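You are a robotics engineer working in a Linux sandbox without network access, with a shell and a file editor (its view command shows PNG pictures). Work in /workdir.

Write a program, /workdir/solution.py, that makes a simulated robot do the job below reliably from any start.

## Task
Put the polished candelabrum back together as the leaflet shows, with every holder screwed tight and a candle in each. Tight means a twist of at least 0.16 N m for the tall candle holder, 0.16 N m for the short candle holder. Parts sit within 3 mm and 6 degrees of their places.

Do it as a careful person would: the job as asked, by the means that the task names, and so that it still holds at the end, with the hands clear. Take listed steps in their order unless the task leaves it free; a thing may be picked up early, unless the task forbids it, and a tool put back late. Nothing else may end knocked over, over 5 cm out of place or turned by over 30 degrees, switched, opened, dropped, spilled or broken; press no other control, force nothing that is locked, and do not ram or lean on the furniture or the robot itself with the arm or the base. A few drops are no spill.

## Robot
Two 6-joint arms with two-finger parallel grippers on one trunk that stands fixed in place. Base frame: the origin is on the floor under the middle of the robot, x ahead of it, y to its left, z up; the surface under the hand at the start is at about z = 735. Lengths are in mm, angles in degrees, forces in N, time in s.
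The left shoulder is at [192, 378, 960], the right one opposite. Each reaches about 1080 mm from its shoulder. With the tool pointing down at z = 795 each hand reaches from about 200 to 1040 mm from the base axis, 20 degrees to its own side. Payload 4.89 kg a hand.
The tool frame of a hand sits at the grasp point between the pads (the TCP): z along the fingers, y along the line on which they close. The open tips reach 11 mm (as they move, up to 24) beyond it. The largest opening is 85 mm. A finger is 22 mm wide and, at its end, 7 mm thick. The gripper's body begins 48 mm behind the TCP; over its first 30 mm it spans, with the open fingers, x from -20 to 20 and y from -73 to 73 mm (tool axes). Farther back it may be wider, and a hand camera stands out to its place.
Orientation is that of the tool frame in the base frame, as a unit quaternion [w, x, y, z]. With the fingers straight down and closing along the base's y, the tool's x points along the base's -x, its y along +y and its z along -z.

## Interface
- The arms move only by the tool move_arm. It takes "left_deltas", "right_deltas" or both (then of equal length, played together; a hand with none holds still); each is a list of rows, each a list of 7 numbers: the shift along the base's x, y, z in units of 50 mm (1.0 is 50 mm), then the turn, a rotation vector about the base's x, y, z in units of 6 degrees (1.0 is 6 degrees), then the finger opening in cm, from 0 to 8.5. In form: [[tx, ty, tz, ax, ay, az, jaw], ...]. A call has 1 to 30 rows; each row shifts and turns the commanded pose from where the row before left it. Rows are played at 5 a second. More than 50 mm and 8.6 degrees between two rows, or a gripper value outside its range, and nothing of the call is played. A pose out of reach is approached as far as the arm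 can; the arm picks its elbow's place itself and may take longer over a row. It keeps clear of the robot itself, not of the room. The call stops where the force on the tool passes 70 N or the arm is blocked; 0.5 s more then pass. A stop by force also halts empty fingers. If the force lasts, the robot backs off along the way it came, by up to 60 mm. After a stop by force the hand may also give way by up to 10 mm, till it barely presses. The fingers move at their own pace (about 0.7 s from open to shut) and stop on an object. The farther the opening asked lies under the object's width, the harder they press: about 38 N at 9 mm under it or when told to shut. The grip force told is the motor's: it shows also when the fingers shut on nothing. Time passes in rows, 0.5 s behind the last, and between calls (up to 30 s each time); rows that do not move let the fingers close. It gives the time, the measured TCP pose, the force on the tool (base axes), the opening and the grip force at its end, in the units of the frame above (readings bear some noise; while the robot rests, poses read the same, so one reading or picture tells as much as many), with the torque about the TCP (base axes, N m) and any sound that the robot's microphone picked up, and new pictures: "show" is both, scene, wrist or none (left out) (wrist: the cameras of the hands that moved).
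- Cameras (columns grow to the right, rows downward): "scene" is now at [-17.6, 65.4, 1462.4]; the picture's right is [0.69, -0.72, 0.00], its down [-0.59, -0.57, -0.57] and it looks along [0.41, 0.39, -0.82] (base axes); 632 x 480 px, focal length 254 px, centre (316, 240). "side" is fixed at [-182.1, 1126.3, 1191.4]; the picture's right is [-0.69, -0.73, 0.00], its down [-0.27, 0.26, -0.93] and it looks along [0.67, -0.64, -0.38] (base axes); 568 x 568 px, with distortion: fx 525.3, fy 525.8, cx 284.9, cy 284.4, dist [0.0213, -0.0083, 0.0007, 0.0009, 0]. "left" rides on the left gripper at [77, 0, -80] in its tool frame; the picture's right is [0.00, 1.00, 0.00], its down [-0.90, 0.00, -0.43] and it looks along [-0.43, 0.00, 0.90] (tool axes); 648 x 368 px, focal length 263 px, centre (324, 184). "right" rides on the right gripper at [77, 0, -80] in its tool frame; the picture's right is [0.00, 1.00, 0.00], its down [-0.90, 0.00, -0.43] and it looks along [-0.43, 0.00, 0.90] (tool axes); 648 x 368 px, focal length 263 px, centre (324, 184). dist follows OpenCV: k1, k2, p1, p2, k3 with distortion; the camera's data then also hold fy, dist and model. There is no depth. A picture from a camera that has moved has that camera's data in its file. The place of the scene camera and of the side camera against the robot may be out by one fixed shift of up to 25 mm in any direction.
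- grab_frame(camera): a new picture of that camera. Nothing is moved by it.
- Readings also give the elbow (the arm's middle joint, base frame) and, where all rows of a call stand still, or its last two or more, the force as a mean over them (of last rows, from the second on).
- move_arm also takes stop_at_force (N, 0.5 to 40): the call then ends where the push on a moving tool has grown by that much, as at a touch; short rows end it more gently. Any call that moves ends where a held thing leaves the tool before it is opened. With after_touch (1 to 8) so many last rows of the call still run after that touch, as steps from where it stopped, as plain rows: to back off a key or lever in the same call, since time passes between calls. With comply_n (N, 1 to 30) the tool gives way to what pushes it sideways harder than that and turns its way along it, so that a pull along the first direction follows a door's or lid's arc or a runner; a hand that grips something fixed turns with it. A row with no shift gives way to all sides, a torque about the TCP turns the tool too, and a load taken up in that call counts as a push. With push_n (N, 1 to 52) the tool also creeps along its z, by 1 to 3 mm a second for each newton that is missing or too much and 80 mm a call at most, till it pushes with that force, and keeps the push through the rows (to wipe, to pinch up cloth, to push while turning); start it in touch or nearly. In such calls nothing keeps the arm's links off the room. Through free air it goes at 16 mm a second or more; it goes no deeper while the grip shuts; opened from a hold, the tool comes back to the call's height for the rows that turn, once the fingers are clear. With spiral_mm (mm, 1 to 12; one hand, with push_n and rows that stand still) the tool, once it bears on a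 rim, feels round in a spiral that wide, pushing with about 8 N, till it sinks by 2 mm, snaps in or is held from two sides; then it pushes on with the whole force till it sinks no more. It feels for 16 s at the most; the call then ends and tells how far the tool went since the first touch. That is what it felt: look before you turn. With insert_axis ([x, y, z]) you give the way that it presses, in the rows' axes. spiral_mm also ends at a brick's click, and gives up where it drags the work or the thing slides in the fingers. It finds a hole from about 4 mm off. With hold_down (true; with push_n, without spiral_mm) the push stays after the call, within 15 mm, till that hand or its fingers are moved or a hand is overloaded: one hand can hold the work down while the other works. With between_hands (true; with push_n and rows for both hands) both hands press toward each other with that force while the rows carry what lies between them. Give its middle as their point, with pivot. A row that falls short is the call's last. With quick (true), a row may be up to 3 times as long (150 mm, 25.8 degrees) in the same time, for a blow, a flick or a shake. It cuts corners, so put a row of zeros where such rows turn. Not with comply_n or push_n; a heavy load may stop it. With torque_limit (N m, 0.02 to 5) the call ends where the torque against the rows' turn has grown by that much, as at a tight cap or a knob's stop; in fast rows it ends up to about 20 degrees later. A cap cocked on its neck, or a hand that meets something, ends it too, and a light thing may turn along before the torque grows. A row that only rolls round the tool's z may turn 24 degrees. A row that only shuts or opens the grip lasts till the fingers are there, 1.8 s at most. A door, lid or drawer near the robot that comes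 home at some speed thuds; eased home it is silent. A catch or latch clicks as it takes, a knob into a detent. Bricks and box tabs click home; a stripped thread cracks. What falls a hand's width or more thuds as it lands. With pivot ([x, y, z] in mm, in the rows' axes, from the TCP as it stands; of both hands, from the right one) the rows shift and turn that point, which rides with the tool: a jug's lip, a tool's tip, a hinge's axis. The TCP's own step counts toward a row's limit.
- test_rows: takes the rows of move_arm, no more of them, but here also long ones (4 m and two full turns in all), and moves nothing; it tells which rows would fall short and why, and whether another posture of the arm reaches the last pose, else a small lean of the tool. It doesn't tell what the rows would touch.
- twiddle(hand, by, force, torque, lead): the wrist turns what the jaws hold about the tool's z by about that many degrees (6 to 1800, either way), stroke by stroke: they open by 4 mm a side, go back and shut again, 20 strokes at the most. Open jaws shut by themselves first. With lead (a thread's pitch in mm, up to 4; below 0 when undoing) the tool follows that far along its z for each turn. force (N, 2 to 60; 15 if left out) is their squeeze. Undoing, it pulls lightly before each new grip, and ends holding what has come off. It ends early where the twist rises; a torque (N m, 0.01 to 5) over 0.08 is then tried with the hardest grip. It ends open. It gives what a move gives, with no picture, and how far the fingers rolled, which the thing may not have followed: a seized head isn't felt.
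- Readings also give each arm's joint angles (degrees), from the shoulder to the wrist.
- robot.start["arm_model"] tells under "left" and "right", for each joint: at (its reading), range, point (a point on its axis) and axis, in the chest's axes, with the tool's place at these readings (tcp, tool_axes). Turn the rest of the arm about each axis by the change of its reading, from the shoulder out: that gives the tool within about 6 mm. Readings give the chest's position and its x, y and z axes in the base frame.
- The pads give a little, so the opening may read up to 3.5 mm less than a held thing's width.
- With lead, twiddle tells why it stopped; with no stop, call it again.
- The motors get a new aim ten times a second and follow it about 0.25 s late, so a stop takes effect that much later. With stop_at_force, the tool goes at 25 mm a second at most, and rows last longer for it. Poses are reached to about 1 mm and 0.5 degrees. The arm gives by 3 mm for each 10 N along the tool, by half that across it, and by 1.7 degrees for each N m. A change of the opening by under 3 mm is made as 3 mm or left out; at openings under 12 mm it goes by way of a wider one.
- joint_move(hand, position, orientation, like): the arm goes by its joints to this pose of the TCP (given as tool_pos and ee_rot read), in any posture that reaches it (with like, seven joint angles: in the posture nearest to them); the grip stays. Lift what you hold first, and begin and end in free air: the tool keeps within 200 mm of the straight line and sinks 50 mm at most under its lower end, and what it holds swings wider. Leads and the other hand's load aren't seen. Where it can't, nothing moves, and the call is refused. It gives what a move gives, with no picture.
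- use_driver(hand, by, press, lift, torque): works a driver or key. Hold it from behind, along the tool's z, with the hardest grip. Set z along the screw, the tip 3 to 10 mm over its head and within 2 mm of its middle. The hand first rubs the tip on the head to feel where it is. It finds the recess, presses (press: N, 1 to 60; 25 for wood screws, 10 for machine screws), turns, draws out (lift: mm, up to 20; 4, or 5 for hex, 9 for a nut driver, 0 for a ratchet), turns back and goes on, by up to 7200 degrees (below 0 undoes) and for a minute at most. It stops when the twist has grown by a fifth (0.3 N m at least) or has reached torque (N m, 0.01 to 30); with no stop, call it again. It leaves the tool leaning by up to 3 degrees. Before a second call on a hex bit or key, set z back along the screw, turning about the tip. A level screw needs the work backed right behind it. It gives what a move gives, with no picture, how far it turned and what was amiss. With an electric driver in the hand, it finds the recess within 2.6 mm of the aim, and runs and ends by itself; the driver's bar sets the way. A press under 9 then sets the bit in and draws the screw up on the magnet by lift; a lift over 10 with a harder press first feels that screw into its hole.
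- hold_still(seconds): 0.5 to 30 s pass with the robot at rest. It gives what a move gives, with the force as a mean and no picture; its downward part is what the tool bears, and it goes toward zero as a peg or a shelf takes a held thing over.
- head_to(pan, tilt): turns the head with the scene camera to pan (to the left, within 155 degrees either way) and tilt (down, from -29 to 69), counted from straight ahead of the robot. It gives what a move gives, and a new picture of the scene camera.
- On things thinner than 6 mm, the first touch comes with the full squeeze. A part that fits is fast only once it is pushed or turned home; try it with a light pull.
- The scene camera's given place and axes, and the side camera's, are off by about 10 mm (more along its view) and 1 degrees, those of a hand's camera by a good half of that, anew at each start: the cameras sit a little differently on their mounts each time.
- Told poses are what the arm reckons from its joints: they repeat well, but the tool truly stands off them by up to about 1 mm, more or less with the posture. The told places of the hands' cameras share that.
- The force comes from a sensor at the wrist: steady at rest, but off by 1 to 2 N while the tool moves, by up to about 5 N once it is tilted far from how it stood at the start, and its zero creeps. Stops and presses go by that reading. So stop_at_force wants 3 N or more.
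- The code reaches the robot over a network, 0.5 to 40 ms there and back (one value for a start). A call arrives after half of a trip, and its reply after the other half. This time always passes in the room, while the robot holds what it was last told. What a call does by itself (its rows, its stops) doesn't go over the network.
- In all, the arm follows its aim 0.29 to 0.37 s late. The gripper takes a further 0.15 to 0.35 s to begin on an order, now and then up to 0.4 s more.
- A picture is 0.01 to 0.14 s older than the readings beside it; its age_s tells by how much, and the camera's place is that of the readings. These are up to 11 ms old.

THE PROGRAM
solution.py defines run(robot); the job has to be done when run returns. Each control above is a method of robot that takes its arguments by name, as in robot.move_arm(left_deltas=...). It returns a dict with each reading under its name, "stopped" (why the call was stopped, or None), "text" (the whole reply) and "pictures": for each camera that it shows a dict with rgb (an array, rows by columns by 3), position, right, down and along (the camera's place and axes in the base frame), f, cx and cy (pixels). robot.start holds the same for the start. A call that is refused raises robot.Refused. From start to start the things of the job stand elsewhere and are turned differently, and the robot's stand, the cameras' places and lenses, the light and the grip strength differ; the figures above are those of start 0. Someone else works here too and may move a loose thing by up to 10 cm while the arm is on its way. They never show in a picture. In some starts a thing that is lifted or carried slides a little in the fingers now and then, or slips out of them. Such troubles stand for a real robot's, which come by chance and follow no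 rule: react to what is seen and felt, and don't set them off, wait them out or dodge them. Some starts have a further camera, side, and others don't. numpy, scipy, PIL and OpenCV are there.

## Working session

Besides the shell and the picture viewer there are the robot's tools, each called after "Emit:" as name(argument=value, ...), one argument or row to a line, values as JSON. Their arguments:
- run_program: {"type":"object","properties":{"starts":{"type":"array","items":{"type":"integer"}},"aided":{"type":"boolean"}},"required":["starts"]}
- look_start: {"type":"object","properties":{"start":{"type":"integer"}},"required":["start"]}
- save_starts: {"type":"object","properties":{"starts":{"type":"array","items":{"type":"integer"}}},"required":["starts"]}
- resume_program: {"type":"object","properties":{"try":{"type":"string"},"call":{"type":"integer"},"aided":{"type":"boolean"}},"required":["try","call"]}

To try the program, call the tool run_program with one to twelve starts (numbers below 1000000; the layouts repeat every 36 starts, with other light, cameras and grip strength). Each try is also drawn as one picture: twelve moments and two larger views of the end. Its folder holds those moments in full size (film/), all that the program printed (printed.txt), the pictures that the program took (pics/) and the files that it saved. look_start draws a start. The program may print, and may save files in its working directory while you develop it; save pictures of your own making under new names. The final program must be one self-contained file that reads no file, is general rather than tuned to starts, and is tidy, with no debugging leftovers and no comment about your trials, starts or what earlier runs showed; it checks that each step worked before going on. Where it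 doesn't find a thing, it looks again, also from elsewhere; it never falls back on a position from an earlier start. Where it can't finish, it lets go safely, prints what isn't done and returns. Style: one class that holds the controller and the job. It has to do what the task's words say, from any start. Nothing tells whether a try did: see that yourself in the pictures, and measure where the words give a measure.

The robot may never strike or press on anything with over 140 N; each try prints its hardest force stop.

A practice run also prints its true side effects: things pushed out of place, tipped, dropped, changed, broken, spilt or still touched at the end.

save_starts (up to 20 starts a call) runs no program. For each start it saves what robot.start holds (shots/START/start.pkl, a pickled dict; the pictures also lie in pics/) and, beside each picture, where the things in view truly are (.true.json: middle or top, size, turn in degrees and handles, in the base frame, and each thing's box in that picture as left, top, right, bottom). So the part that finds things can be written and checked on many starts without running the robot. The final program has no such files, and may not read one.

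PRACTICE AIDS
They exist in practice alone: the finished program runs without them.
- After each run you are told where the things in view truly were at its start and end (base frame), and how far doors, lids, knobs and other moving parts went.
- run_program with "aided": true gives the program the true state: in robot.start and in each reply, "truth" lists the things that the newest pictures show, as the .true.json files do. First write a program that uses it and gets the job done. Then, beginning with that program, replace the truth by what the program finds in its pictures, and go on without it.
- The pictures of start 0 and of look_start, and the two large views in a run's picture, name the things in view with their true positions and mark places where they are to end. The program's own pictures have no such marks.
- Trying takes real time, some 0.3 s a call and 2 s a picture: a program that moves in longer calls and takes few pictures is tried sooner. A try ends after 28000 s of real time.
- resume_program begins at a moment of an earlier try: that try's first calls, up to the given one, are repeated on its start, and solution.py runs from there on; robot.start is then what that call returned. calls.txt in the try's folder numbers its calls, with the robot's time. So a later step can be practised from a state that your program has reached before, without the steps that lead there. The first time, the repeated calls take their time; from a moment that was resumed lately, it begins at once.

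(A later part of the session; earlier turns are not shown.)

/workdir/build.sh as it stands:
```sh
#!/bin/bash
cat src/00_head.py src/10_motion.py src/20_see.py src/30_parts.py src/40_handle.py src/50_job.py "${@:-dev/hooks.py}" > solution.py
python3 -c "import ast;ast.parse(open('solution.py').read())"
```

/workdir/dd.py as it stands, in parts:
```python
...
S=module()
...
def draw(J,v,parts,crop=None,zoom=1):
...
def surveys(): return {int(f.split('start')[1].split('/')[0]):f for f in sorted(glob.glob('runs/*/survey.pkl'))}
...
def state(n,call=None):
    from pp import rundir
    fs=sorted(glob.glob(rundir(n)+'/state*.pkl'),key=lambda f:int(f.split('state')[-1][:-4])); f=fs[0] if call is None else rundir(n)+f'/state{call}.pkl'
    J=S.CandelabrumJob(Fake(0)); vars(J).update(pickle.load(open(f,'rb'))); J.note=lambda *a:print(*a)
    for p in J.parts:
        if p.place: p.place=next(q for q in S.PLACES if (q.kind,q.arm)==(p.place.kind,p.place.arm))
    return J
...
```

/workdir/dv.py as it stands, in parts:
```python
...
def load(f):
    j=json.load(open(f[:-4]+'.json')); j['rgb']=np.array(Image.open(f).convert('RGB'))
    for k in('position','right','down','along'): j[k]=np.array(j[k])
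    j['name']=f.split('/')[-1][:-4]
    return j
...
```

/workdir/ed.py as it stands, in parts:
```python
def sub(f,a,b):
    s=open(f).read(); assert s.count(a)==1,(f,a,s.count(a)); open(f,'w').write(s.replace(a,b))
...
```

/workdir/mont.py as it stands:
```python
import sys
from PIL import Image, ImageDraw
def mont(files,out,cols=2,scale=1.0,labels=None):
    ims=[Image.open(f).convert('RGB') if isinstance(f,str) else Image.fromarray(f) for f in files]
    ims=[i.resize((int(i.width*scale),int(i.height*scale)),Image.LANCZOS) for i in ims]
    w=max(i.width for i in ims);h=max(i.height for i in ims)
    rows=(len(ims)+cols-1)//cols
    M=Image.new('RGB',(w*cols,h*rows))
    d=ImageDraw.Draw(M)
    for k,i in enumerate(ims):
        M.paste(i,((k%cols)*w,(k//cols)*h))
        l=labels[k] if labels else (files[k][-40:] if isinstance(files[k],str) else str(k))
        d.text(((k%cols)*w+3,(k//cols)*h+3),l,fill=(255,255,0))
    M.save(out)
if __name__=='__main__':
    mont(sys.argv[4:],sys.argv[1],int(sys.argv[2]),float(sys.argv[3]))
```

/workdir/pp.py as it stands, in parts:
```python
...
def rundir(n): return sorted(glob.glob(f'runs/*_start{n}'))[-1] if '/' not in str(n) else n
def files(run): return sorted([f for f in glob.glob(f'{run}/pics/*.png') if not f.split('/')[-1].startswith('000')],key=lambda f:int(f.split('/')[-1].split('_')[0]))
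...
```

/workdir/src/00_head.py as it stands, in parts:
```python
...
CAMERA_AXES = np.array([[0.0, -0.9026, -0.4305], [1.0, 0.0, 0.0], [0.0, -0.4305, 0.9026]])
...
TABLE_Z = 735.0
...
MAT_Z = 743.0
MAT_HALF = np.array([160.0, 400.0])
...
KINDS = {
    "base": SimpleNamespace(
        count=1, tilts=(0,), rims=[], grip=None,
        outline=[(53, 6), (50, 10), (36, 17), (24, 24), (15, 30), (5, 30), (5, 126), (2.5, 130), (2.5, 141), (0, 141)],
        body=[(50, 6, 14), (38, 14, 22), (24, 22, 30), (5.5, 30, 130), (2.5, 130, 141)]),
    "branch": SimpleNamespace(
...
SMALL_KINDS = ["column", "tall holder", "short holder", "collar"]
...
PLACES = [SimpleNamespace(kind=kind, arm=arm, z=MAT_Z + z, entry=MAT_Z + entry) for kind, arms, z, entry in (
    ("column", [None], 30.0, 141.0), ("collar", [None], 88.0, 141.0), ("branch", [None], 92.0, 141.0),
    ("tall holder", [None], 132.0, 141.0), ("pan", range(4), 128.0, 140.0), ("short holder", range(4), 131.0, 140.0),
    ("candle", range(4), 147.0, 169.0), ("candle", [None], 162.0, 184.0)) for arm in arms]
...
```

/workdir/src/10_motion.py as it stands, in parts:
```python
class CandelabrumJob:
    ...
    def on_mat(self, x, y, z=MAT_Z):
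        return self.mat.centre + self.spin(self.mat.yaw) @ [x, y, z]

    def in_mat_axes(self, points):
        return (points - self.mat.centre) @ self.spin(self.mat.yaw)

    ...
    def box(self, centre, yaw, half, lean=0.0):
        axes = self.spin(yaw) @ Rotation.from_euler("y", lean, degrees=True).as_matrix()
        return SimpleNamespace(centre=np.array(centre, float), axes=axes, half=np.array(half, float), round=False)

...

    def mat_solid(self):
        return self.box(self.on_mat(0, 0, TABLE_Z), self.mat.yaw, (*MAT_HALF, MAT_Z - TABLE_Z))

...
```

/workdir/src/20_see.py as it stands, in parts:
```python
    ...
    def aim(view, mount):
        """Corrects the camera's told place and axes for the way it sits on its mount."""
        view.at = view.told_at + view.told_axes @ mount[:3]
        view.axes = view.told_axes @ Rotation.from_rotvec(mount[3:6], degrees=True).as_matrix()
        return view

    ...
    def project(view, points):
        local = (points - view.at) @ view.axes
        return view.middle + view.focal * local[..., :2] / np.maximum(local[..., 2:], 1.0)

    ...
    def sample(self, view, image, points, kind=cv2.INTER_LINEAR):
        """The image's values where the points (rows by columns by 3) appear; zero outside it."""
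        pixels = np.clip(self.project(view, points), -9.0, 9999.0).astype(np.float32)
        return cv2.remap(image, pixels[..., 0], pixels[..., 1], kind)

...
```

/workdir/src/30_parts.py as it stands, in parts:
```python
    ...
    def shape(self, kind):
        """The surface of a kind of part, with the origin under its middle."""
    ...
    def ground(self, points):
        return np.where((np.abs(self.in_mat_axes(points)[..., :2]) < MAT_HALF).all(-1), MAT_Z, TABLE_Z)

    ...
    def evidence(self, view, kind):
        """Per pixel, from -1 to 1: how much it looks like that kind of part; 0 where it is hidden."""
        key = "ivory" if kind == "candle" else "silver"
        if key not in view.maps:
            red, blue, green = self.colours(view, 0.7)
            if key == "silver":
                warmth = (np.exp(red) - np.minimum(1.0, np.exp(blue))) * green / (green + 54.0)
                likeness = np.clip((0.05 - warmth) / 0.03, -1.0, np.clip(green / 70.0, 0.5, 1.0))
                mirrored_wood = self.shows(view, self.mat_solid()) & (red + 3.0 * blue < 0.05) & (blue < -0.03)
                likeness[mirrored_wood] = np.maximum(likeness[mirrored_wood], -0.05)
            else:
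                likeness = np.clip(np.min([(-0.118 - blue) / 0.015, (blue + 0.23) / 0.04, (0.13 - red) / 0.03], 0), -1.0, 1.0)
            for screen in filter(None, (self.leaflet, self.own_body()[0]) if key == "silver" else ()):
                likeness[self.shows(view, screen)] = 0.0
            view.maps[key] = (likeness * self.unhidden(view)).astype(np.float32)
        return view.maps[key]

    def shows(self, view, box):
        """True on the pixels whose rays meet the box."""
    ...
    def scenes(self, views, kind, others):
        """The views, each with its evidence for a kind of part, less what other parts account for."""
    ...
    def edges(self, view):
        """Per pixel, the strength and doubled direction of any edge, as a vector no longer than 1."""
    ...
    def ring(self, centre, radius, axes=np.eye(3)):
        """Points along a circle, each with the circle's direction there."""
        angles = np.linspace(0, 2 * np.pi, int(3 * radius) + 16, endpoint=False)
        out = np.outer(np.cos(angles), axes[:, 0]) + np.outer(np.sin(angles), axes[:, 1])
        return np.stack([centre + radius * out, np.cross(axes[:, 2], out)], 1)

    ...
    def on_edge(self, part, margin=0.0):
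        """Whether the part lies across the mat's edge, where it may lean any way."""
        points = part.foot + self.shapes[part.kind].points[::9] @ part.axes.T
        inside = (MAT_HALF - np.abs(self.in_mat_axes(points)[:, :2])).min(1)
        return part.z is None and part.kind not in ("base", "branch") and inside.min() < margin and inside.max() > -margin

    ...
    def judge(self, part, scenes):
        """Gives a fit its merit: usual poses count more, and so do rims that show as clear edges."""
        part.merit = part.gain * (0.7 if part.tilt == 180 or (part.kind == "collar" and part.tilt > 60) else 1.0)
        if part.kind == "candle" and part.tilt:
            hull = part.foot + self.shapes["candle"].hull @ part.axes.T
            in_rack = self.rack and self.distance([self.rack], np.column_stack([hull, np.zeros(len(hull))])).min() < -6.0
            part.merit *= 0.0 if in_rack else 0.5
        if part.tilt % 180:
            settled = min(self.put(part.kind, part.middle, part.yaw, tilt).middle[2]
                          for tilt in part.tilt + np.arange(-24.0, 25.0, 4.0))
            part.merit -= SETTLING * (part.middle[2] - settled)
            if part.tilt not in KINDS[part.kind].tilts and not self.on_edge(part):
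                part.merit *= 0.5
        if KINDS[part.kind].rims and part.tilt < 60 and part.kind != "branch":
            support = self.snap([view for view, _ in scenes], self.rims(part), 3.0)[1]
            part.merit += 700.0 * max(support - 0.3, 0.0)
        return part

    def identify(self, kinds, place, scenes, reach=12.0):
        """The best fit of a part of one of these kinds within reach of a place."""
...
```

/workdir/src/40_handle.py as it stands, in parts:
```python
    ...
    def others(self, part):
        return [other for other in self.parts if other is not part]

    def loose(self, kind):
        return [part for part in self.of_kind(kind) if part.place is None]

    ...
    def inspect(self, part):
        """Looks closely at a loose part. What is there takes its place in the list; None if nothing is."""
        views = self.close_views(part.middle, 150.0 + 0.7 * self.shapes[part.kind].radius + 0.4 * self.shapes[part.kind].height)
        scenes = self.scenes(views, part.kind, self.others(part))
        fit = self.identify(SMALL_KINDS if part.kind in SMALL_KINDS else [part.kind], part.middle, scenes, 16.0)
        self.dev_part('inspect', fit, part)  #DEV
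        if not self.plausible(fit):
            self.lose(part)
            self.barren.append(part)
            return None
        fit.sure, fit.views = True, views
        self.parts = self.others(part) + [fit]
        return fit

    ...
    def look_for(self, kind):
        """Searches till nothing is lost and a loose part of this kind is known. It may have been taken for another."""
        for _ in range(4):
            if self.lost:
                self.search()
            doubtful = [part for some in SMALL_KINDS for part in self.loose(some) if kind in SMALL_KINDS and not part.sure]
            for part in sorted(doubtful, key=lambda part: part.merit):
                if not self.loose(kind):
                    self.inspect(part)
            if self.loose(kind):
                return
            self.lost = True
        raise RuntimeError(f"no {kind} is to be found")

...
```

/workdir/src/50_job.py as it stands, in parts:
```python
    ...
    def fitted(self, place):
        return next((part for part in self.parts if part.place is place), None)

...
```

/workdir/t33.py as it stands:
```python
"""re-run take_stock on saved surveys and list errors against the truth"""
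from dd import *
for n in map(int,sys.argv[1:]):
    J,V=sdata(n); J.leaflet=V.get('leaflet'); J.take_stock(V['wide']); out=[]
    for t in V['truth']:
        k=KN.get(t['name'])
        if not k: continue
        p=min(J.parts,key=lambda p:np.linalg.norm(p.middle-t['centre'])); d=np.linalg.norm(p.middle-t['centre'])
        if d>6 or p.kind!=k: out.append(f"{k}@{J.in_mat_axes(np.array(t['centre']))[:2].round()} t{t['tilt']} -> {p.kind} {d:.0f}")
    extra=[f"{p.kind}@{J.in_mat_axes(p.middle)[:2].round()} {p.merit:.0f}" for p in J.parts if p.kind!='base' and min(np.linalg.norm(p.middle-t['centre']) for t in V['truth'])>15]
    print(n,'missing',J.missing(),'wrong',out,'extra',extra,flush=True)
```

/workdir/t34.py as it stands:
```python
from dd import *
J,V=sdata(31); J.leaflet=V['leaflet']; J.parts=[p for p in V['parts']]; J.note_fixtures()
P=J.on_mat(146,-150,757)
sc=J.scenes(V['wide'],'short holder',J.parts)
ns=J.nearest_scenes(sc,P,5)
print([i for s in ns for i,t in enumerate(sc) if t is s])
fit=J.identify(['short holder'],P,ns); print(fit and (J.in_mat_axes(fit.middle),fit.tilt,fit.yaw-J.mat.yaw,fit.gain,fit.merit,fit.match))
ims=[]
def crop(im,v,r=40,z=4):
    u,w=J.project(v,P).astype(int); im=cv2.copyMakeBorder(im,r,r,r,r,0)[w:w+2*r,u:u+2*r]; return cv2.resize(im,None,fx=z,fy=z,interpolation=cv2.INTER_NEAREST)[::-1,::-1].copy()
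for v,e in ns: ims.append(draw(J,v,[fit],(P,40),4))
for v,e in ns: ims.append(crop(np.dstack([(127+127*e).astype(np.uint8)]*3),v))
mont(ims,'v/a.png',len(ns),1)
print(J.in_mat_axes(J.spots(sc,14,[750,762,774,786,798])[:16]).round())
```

View /workdir/v/b.png

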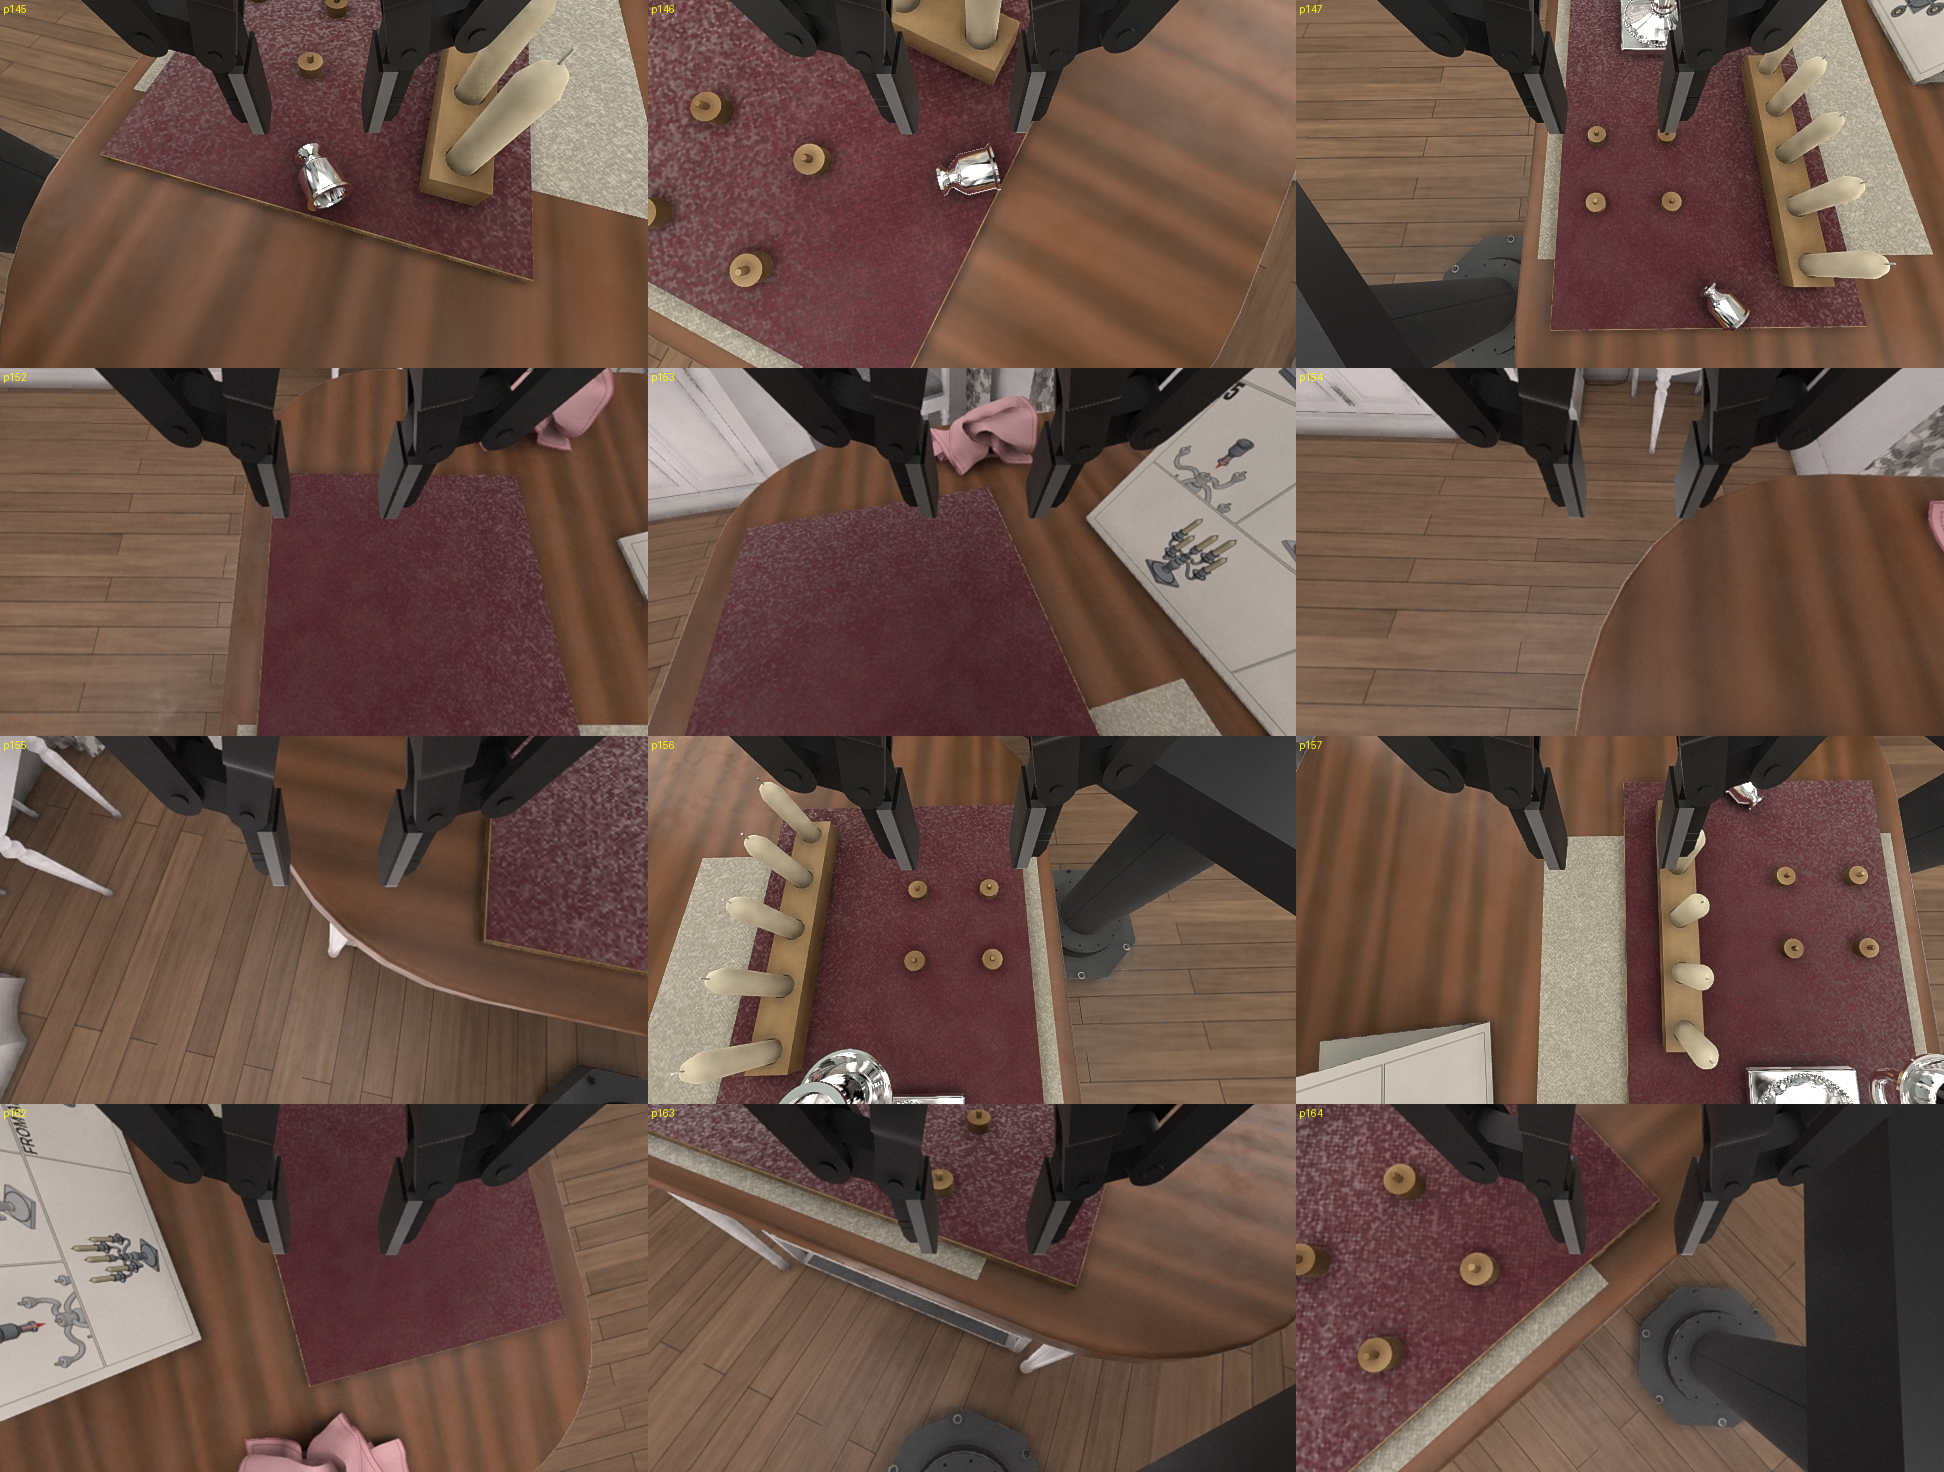

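```bash
cd /workdir && cat runs/028_start16/pics/500_*.json 2>/dev/null | head -30; ls runs/028_start16/pics | sed -n 295,305p; cat dv.py | head -30; head -c 600 runs/028_start16/calls.txt; sed -n 495,503p runs/028_start16/calls.txt | cut -c1-250
```

```text
124_right.json
124_right.png
126_right.json
126_right.png
128_right.json
128_right.png
133_left.json
133_left.png
148_left.json
148_left.png
150_left.json
import json,glob,numpy as np,cv2
from PIL import Image
from scipy.spatial.transform import Rotation as Rot
from mont import mont
def load(f):
    j=json.load(open(f[:-4]+'.json')); j['rgb']=np.array(Image.open(f).convert('RGB'))
    for k in('position','right','down','along'): j[k]=np.array(j[k])
    j['name']=f.split('/')[-1][:-4]
    return j
def pics(run,pat='*'):
    return [load(f) for f in sorted(glob.glob(f'{run}/pics/{pat}.png'))]
def things(s):
    th={}
    for f in glob.glob(f'shots/{s}/pics/*.true.json'):
        for t in json.load(open(f))['things']:
            th[(t['name'],tuple(t['centre']))]=t
    return list(th.values())
def tframe(s):
    th=things(s%36)
    pans=np.array([t['centre'] for t in th if t['name']=='drip pan'])
    return pans.mean(0)[:2],[t['yaw'] for t in th if t['name']=='drip pan'][0]+90
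1 0.1 s grab_frame
2 4.4 s move_arm
3 8.2 s move_arm
4 8.3 s grab_frame
5 14.3 s move_arm
6 14.3 s grab_frame
7 17.8 s move_arm
8 17.8 s grab_frame
9 19.7 s move_arm
10 19.7 s grab_frame
11 21.6 s move_arm
12 21.6 s grab_frame
13 24.4 s move_arm
14 24.4 s grab_frame
15 31.8 s move_arm
16 36.7 s move_arm
17 36.7 s grab_frame
18 40.4 s move_arm
19 40.4 s grab_frame
20 42.3 s move_arm
21 42.3 s grab_frame
22 44.3 s move_arm
23 44.4 s grab_frame
24 47.1 s move_arm
25 47.1 s grab_frame
26 53.1 s move_arm
27 53.1 s grab_frame
28 55.8 s move_arm
29 55.8 s grab_frame
30 57.7 s move_arm
31 57.8 s grab_495 1520.7 s move_arm
496 1522.5 s move_arm
497 1522.5 s grab_frame
498 1526.2 s move_arm
499 1526.2 s grab_frame
500 1529.6 s move_arm
501 1529.6 s grab_frame
502 1533.3 s move_arm
503 1533.3 s grab_frame
```

```bash
cd /workdir && cat >> dd.py <<'E'
def view_of(J,run,i,opening=45.0):
    from pp import rundir,files
    from dv import load
    f=files(rundir(run))[i]; d=load(f); cam=d['name'].split('_')[1]
    l,_,r=np.linalg.svd(np.stack([d['right'],d['down'],d['along']],1)); ax=l@r
    v=SimpleNamespace(camera=cam,rgb=d['rgb'],focal=float(d['f']),middle=np.array([d['cx'],d['cy']])-0.5,told_at=d['position'],told_axes=ax,maps={},opening=opening)
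    v.tool=ax@S.CAMERA_AXES.T; v.tcp=v.told_at-v.tool@S.CAMERA_AT
    return J.aim(v,J.mount[cam])
def show(J,scenes,parts,P,r=50,z=3,out='v/a.png'):
    def crop(im,v):
        u,w=J.project(v,P).astype(int); im=cv2.copyMakeBorder(im,r,r,r,r,0); u=np.clip(u,0,im.shape[1]-2*r); w=np.clip(w,0,im.shape[0]-2*r)
        return cv2.resize(im[w:w+2*r,u:u+2*r],None,fx=z,fy=z,interpolation=cv2.INTER_NEAREST)[::-1,::-1].copy()
    ims=[draw(J,v,[p],(P,r),z) for p in parts for v,e in scenes]+[crop(np.dstack([(127+127*e).astype(np.uint8)]*3),v) for v,e in scenes]
    if out: mont(ims,out,min(len(ims),6),1)
    return ims
E
cat > t35.py <<'E'
from dd import *
J=state(16,604); p=J.loose('tall holder')[0]
vs=[view_of(J,16,i) for i in (145,146)]
sc=J.scenes(vs,'short holder',J.others(p)); fits=[]
for k in ('short holder','tall holder','collar'):
    f=J.identify([k],J.on_mat(11,-375,758),sc,16.); fits.append(f); print(k,J.in_mat_axes(f.middle),f.tilt,f.yaw-J.mat.yaw,f.gain,f.merit,f.match)
show(J,sc,fits[:2],p.middle)
E
OMP_NUM_THREADS=1 python3 t35.py
```

```text
short holder [  11.45 -375.45  757.64] 85.901925 310.95 555.6524736020918 277.8262368010459 0.631192302129073
tall holder [   7.   -371.    756.88] 84.531925 310.95 426.2308787917412 426.2308787917412 0.4102245259138792
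collar [  13.53 -379.44  760.17] 90 229.9669875 405.0558056710296 266.1217861936277 0.7382936777603756
```

View /workdir/v/a.png

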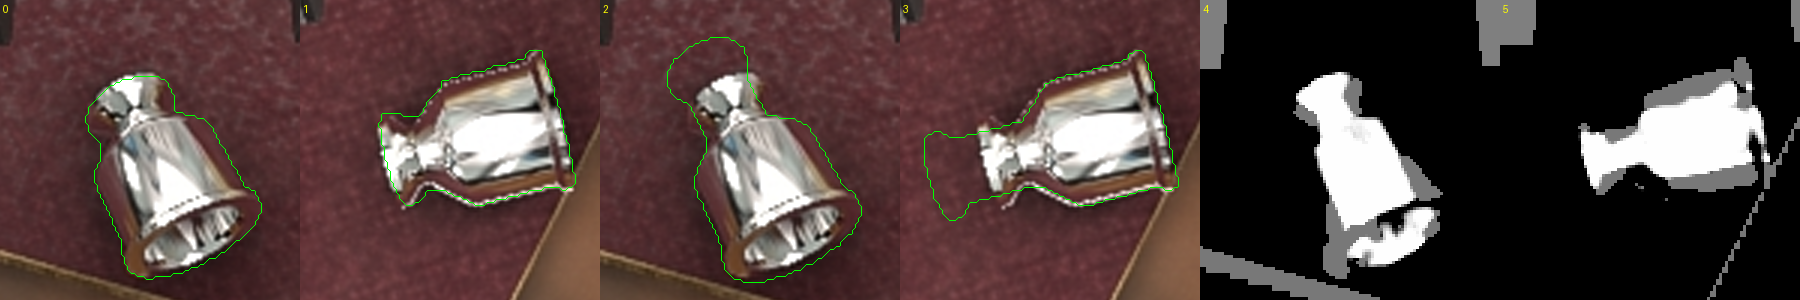

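```bash
cd /workdir && cat ed.py; python3 -c "
from dd import *
print(sorted(surveys()))"; (OMP_NUM_THREADS=1 python3 t33.py $(seq 0 2 35) > v/t33_old_a.txt 2>&1 &); OMP_NUM_THREADS=1 timeout 560 python3 t33.py $(seq 1 2 35) > v/t33_old_b.txt 2>&1; cat v/t33_old_a.txt v/t33_old_b.txt | cut -c1-250
```

```text
def sub(f,a,b):
    s=open(f).read(); assert s.count(a)==1,(f,a,s.count(a)); open(f,'w').write(s.replace(a,b))
def cut(f,a,b,new):
    s=open(f).read(); i=s.index(a); j=s.index(b,i) if b else len(s); open(f,'w').write(s[:i]+new+s[j:])
H,M,E,P,D,J=('src/'+n+'.py' for n in('00_head','10_motion','20_see','30_parts','40_handle','50_job'))
[0, 1, 2, 3, 4, 5, 6, 7, 8, 9, 10, 11, 12, 13, 14, 15, 16, 17, 18, 19, 22, 30, 31, 33]
0 missing [] wrong [] extra ['short holder@[  50. -183.] 554']
2 missing ['short holder'] wrong [] extra []
4 missing [] wrong [] extra ['short holder@[260.  58.] 375']
6 missing [] wrong [] extra ['short holder@[  41. -203.] 478']
8 missing [] wrong [] extra ['short holder@[  37. -170.] 472']
10 missing [] wrong [] extra ['short holder@[210. -60.] 246']
12 missing [] wrong ['short holder@[-105.  400.] t46 -> short holder 14'] extra ['short holder@[  40. -149.] 396']
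14 missing [] wrong [] extra ['short holder@[260.  69.] 418']
16 missing [] wrong [] extra ['short holder@[-120.  -70.] 584']
18 missing ['short holder'] wrong [] extra []
Traceback (most recent call last):
  File "/workdir/t33.py", line 4, in <module>
    J,V=sdata(n); J.leaflet=V.get('leaflet'); J.take_stock(V['wide']); out=[]
        ~~~~~^^^
  File "/workdir/dd.py", line 53, in sdata
    V=pickle.load(open(surveys()[n],'rb')); J=S.CandelabrumJob(Fake(n)); J.mount=V['mount']; J.cast=V['cast']; J.mat=V['mat']
                       ~~~~~~~~~^^^
KeyError: 20
1 missing [] wrong [] extra ['short holder@[146.  82.] 463']
3 missing [] wrong [] extra ['short holder@[-124.  -47.] 566']
5 missing [] wrong ['column@[-137.   62.] t0 -> base 137', 'short holder@[-77. 150.] t87 -> short holder 157'] extra ['column@[ 310. -112.] 1075', 'short holder@[309.  94.] 582', 'short holder@[81. -1.] 470']
7 missing [] wrong [] extra ['short holder@[ -62. -117.] 536']
9 missing [] wrong [] extra ['short holder@[-89.  91.] 528']
11 missing [] wrong [] extra ['short holder@[ 191. -158.] 294']
13 missing [] wrong [] extra ['short holder@[  -5. -107.] 553']
15 missing [] wrong [] extra ['short holder@[ 68. -32.] 598']
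17 missing [] wrong [] extra ['short holder@[ 249. -273.] 328']
19 missing [] wrong ['column@[-178.   62.] t0 -> collar 116', 'tall holder@[229.   2.] t82 -> short holder 5'] extra ['column@[297. 103.] 862', 'tall holder@[314. -94.] 504']
Traceback (most recent call last):
  File "/workdir/t33.py", line 4, in <module>
    J,V=sdata(n); J.leaflet=V.get('leaflet'); J.take_stock(V['wide']); out=[]
        ~~~~~^^^
  File "/workdir/dd.py", line 53, in sdata
    V=pickle.load(open(surveys()[n],'rb')); J=S.CandelabrumJob(Fake(n)); J.mount=V['mount']; J.cast=V['cast']; J.mat=V['mat']
                       ~~~~~~~~~^^^
KeyError: 21
```

```bash
cd /workdir && cat > e1.py <<'E'
from ed import *
sub(P,'''                mirrored_wood = self.shows(view, self.mat_solid()) & (red + 3.0 * blue < 0.05) & (blue < -0.03)
                likeness[mirrored_wood] = np.maximum(likeness[mirrored_wood], -0.05)
''','''                mirrored = self.shows(view, self.mat_solid(-4.0)) & (red + 3.0 * blue < 0.05) & (blue < -0.03)
                likeness[mirrored] = np.maximum(likeness, np.clip((0.13 - warmth) / 0.03, -0.05, 0.7))[mirrored]
''')
sub(M,'''    def mat_solid(self):
        return self.box(self.on_mat(0, 0, TABLE_Z), self.mat.yaw, (*MAT_HALF, MAT_Z - TABLE_Z))''','''    def mat_solid(self, margin=0.0):
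        return self.box(self.on_mat(0, 0, TABLE_Z), self.mat.yaw, (*MAT_HALF + margin, MAT_Z - TABLE_Z))''')
sub(P,'''            if part.tilt not in KINDS[part.kind].tilts and not self.on_edge(part):
                part.merit *= 0.5
''','''            if np.abs(np.subtract(KINDS[part.kind].tilts, part.tilt)).min() > 8.0 and not self.on_edge(part):
                part.merit *= 0.5
        if self.ground(part.middle) == TABLE_Z:
            around = self.ring(part.middle, self.shapes[part.kind].radius + 25.0)[None, :, 0]
            part.merit *= np.mean([self.sample(view, evidence, around) < 0.4 for view, evidence in scenes]) ** 2
''')
sub(P,'''        """Gives a fit its merit: usual poses count more, and so do rims that show as clear edges."""''','''        """Gives a fit its merit: usual poses count more, and so do clear rims; a patch of something larger counts less."""''')
sub(D,'''        fit = self.identify(SMALL_KINDS if part.kind in SMALL_KINDS else [part.kind], part.middle, scenes, 16.0)
''','''        kinds = [place.kind for place in PLACES if not self.fitted(place)]
        kinds = [kind for kind in SMALL_KINDS if kind in kinds] if part.kind in SMALL_KINDS else [part.kind]
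        fit = self.identify(kinds, part.middle, scenes, 16.0)
''')
sub(D,'''            doubtful = [part for some in SMALL_KINDS for part in self.loose(some) if kind in SMALL_KINDS and not part.sure]
            for part in sorted(doubtful, key=lambda part: part.merit):
''','''            doubtful = [part for some in SMALL_KINDS for part in self.loose(some) if kind in SMALL_KINDS]
            for part in sorted(doubtful, key=lambda part: (part.sure, part.merit)):
''')
E
python3 e1.py && ./build.sh && OMP_NUM_THREADS=1 python3 t34.py | head -2 && OMP_NUM_THREADS=1 python3 t35.py; (OMP_NUM_THREADS=1 python3 t33.py 0 2 4 6 8 10 12 14 16 18 22 > v/t33_a.txt 2>&1 &); OMP_NUM_THREADS=1 timeout 560 python3 t33.py 1 3 7 9 11 13 15 17 31 33 > v/t33_b.txt 2>&1; sleep 15; cat v/t33_a.txt v/t33_b.txt | cut -c1-250
```

```text
[12, 11, 13, 9, 8]
(array([ 147.24, -149.59,  757.69]), 83.37, np.float64(176.77355624999998), np.float64(289.1526180831456), np.float64(288.3934597817025), np.float64(0.41269841259581175))
short holder [  11.45 -375.84  757.64] 85.901925 310.87355625000004 597.5319769040078 597.5319769040078 0.6791791256244893
tall holder [   6.81 -370.81  757.01] 85.63 310.39869374999995 466.97921248727164 455.8801828972096 0.44536399704560853
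collar [  13.86 -379.85  760.17] 90 227.07669374999998 426.9294290192918 281.43332253741124 0.7786171345566281
0 missing [] wrong [] extra ['short holder@[  50. -183.] 603']
2 missing ['short holder'] wrong [] extra []
4 missing [] wrong [] extra ['short holder@[260.  58.] 375']
6 missing [] wrong [] extra ['short holder@[  41. -203.] 552']
8 missing [] wrong [] extra ['short holder@[  37. -170.] 530']
10 missing [] wrong [] extra ['short holder@[210. -60.] 246']
12 missing [] wrong ['short holder@[-105.  400.] t46 -> short holder 19'] extra ['short holder@[  40. -149.] 489', 'short holder@[-109.  382.] 418']
14 missing [] wrong [] extra ['short holder@[260.  69.] 418']
16 missing [] wrong [] extra ['short holder@[-120.  -70.] 595']
18 missing [] wrong [] extra ['short holder@[158. -98.] 265']
22 missing [] wrong [] extra ['short holder@[-161.  -50.] 473']
1 missing [] wrong [] extra ['short holder@[146.  82.] 466']
3 missing [] wrong [] extra ['short holder@[-123.  -47.] 587']
7 missing [] wrong [] extra ['short holder@[ -62. -117.] 562']
9 missing [] wrong [] extra ['short holder@[-89.  91.] 532']
11 missing [] wrong [] extra ['short holder@[ 191. -158.] 294']
13 missing [] wrong [] extra ['short holder@[  -5. -107.] 587']
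15 missing [] wrong [] extra ['short holder@[ 68. -32.] 633']
17 missing [] wrong [] extra ['short holder@[ 249. -273.] 319']
31 missing [] wrong [] extra ['short holder@[ 147. -150.] 288']
33 missing [] wrong [] extra ['short holder@[131.  52.] 536']
```

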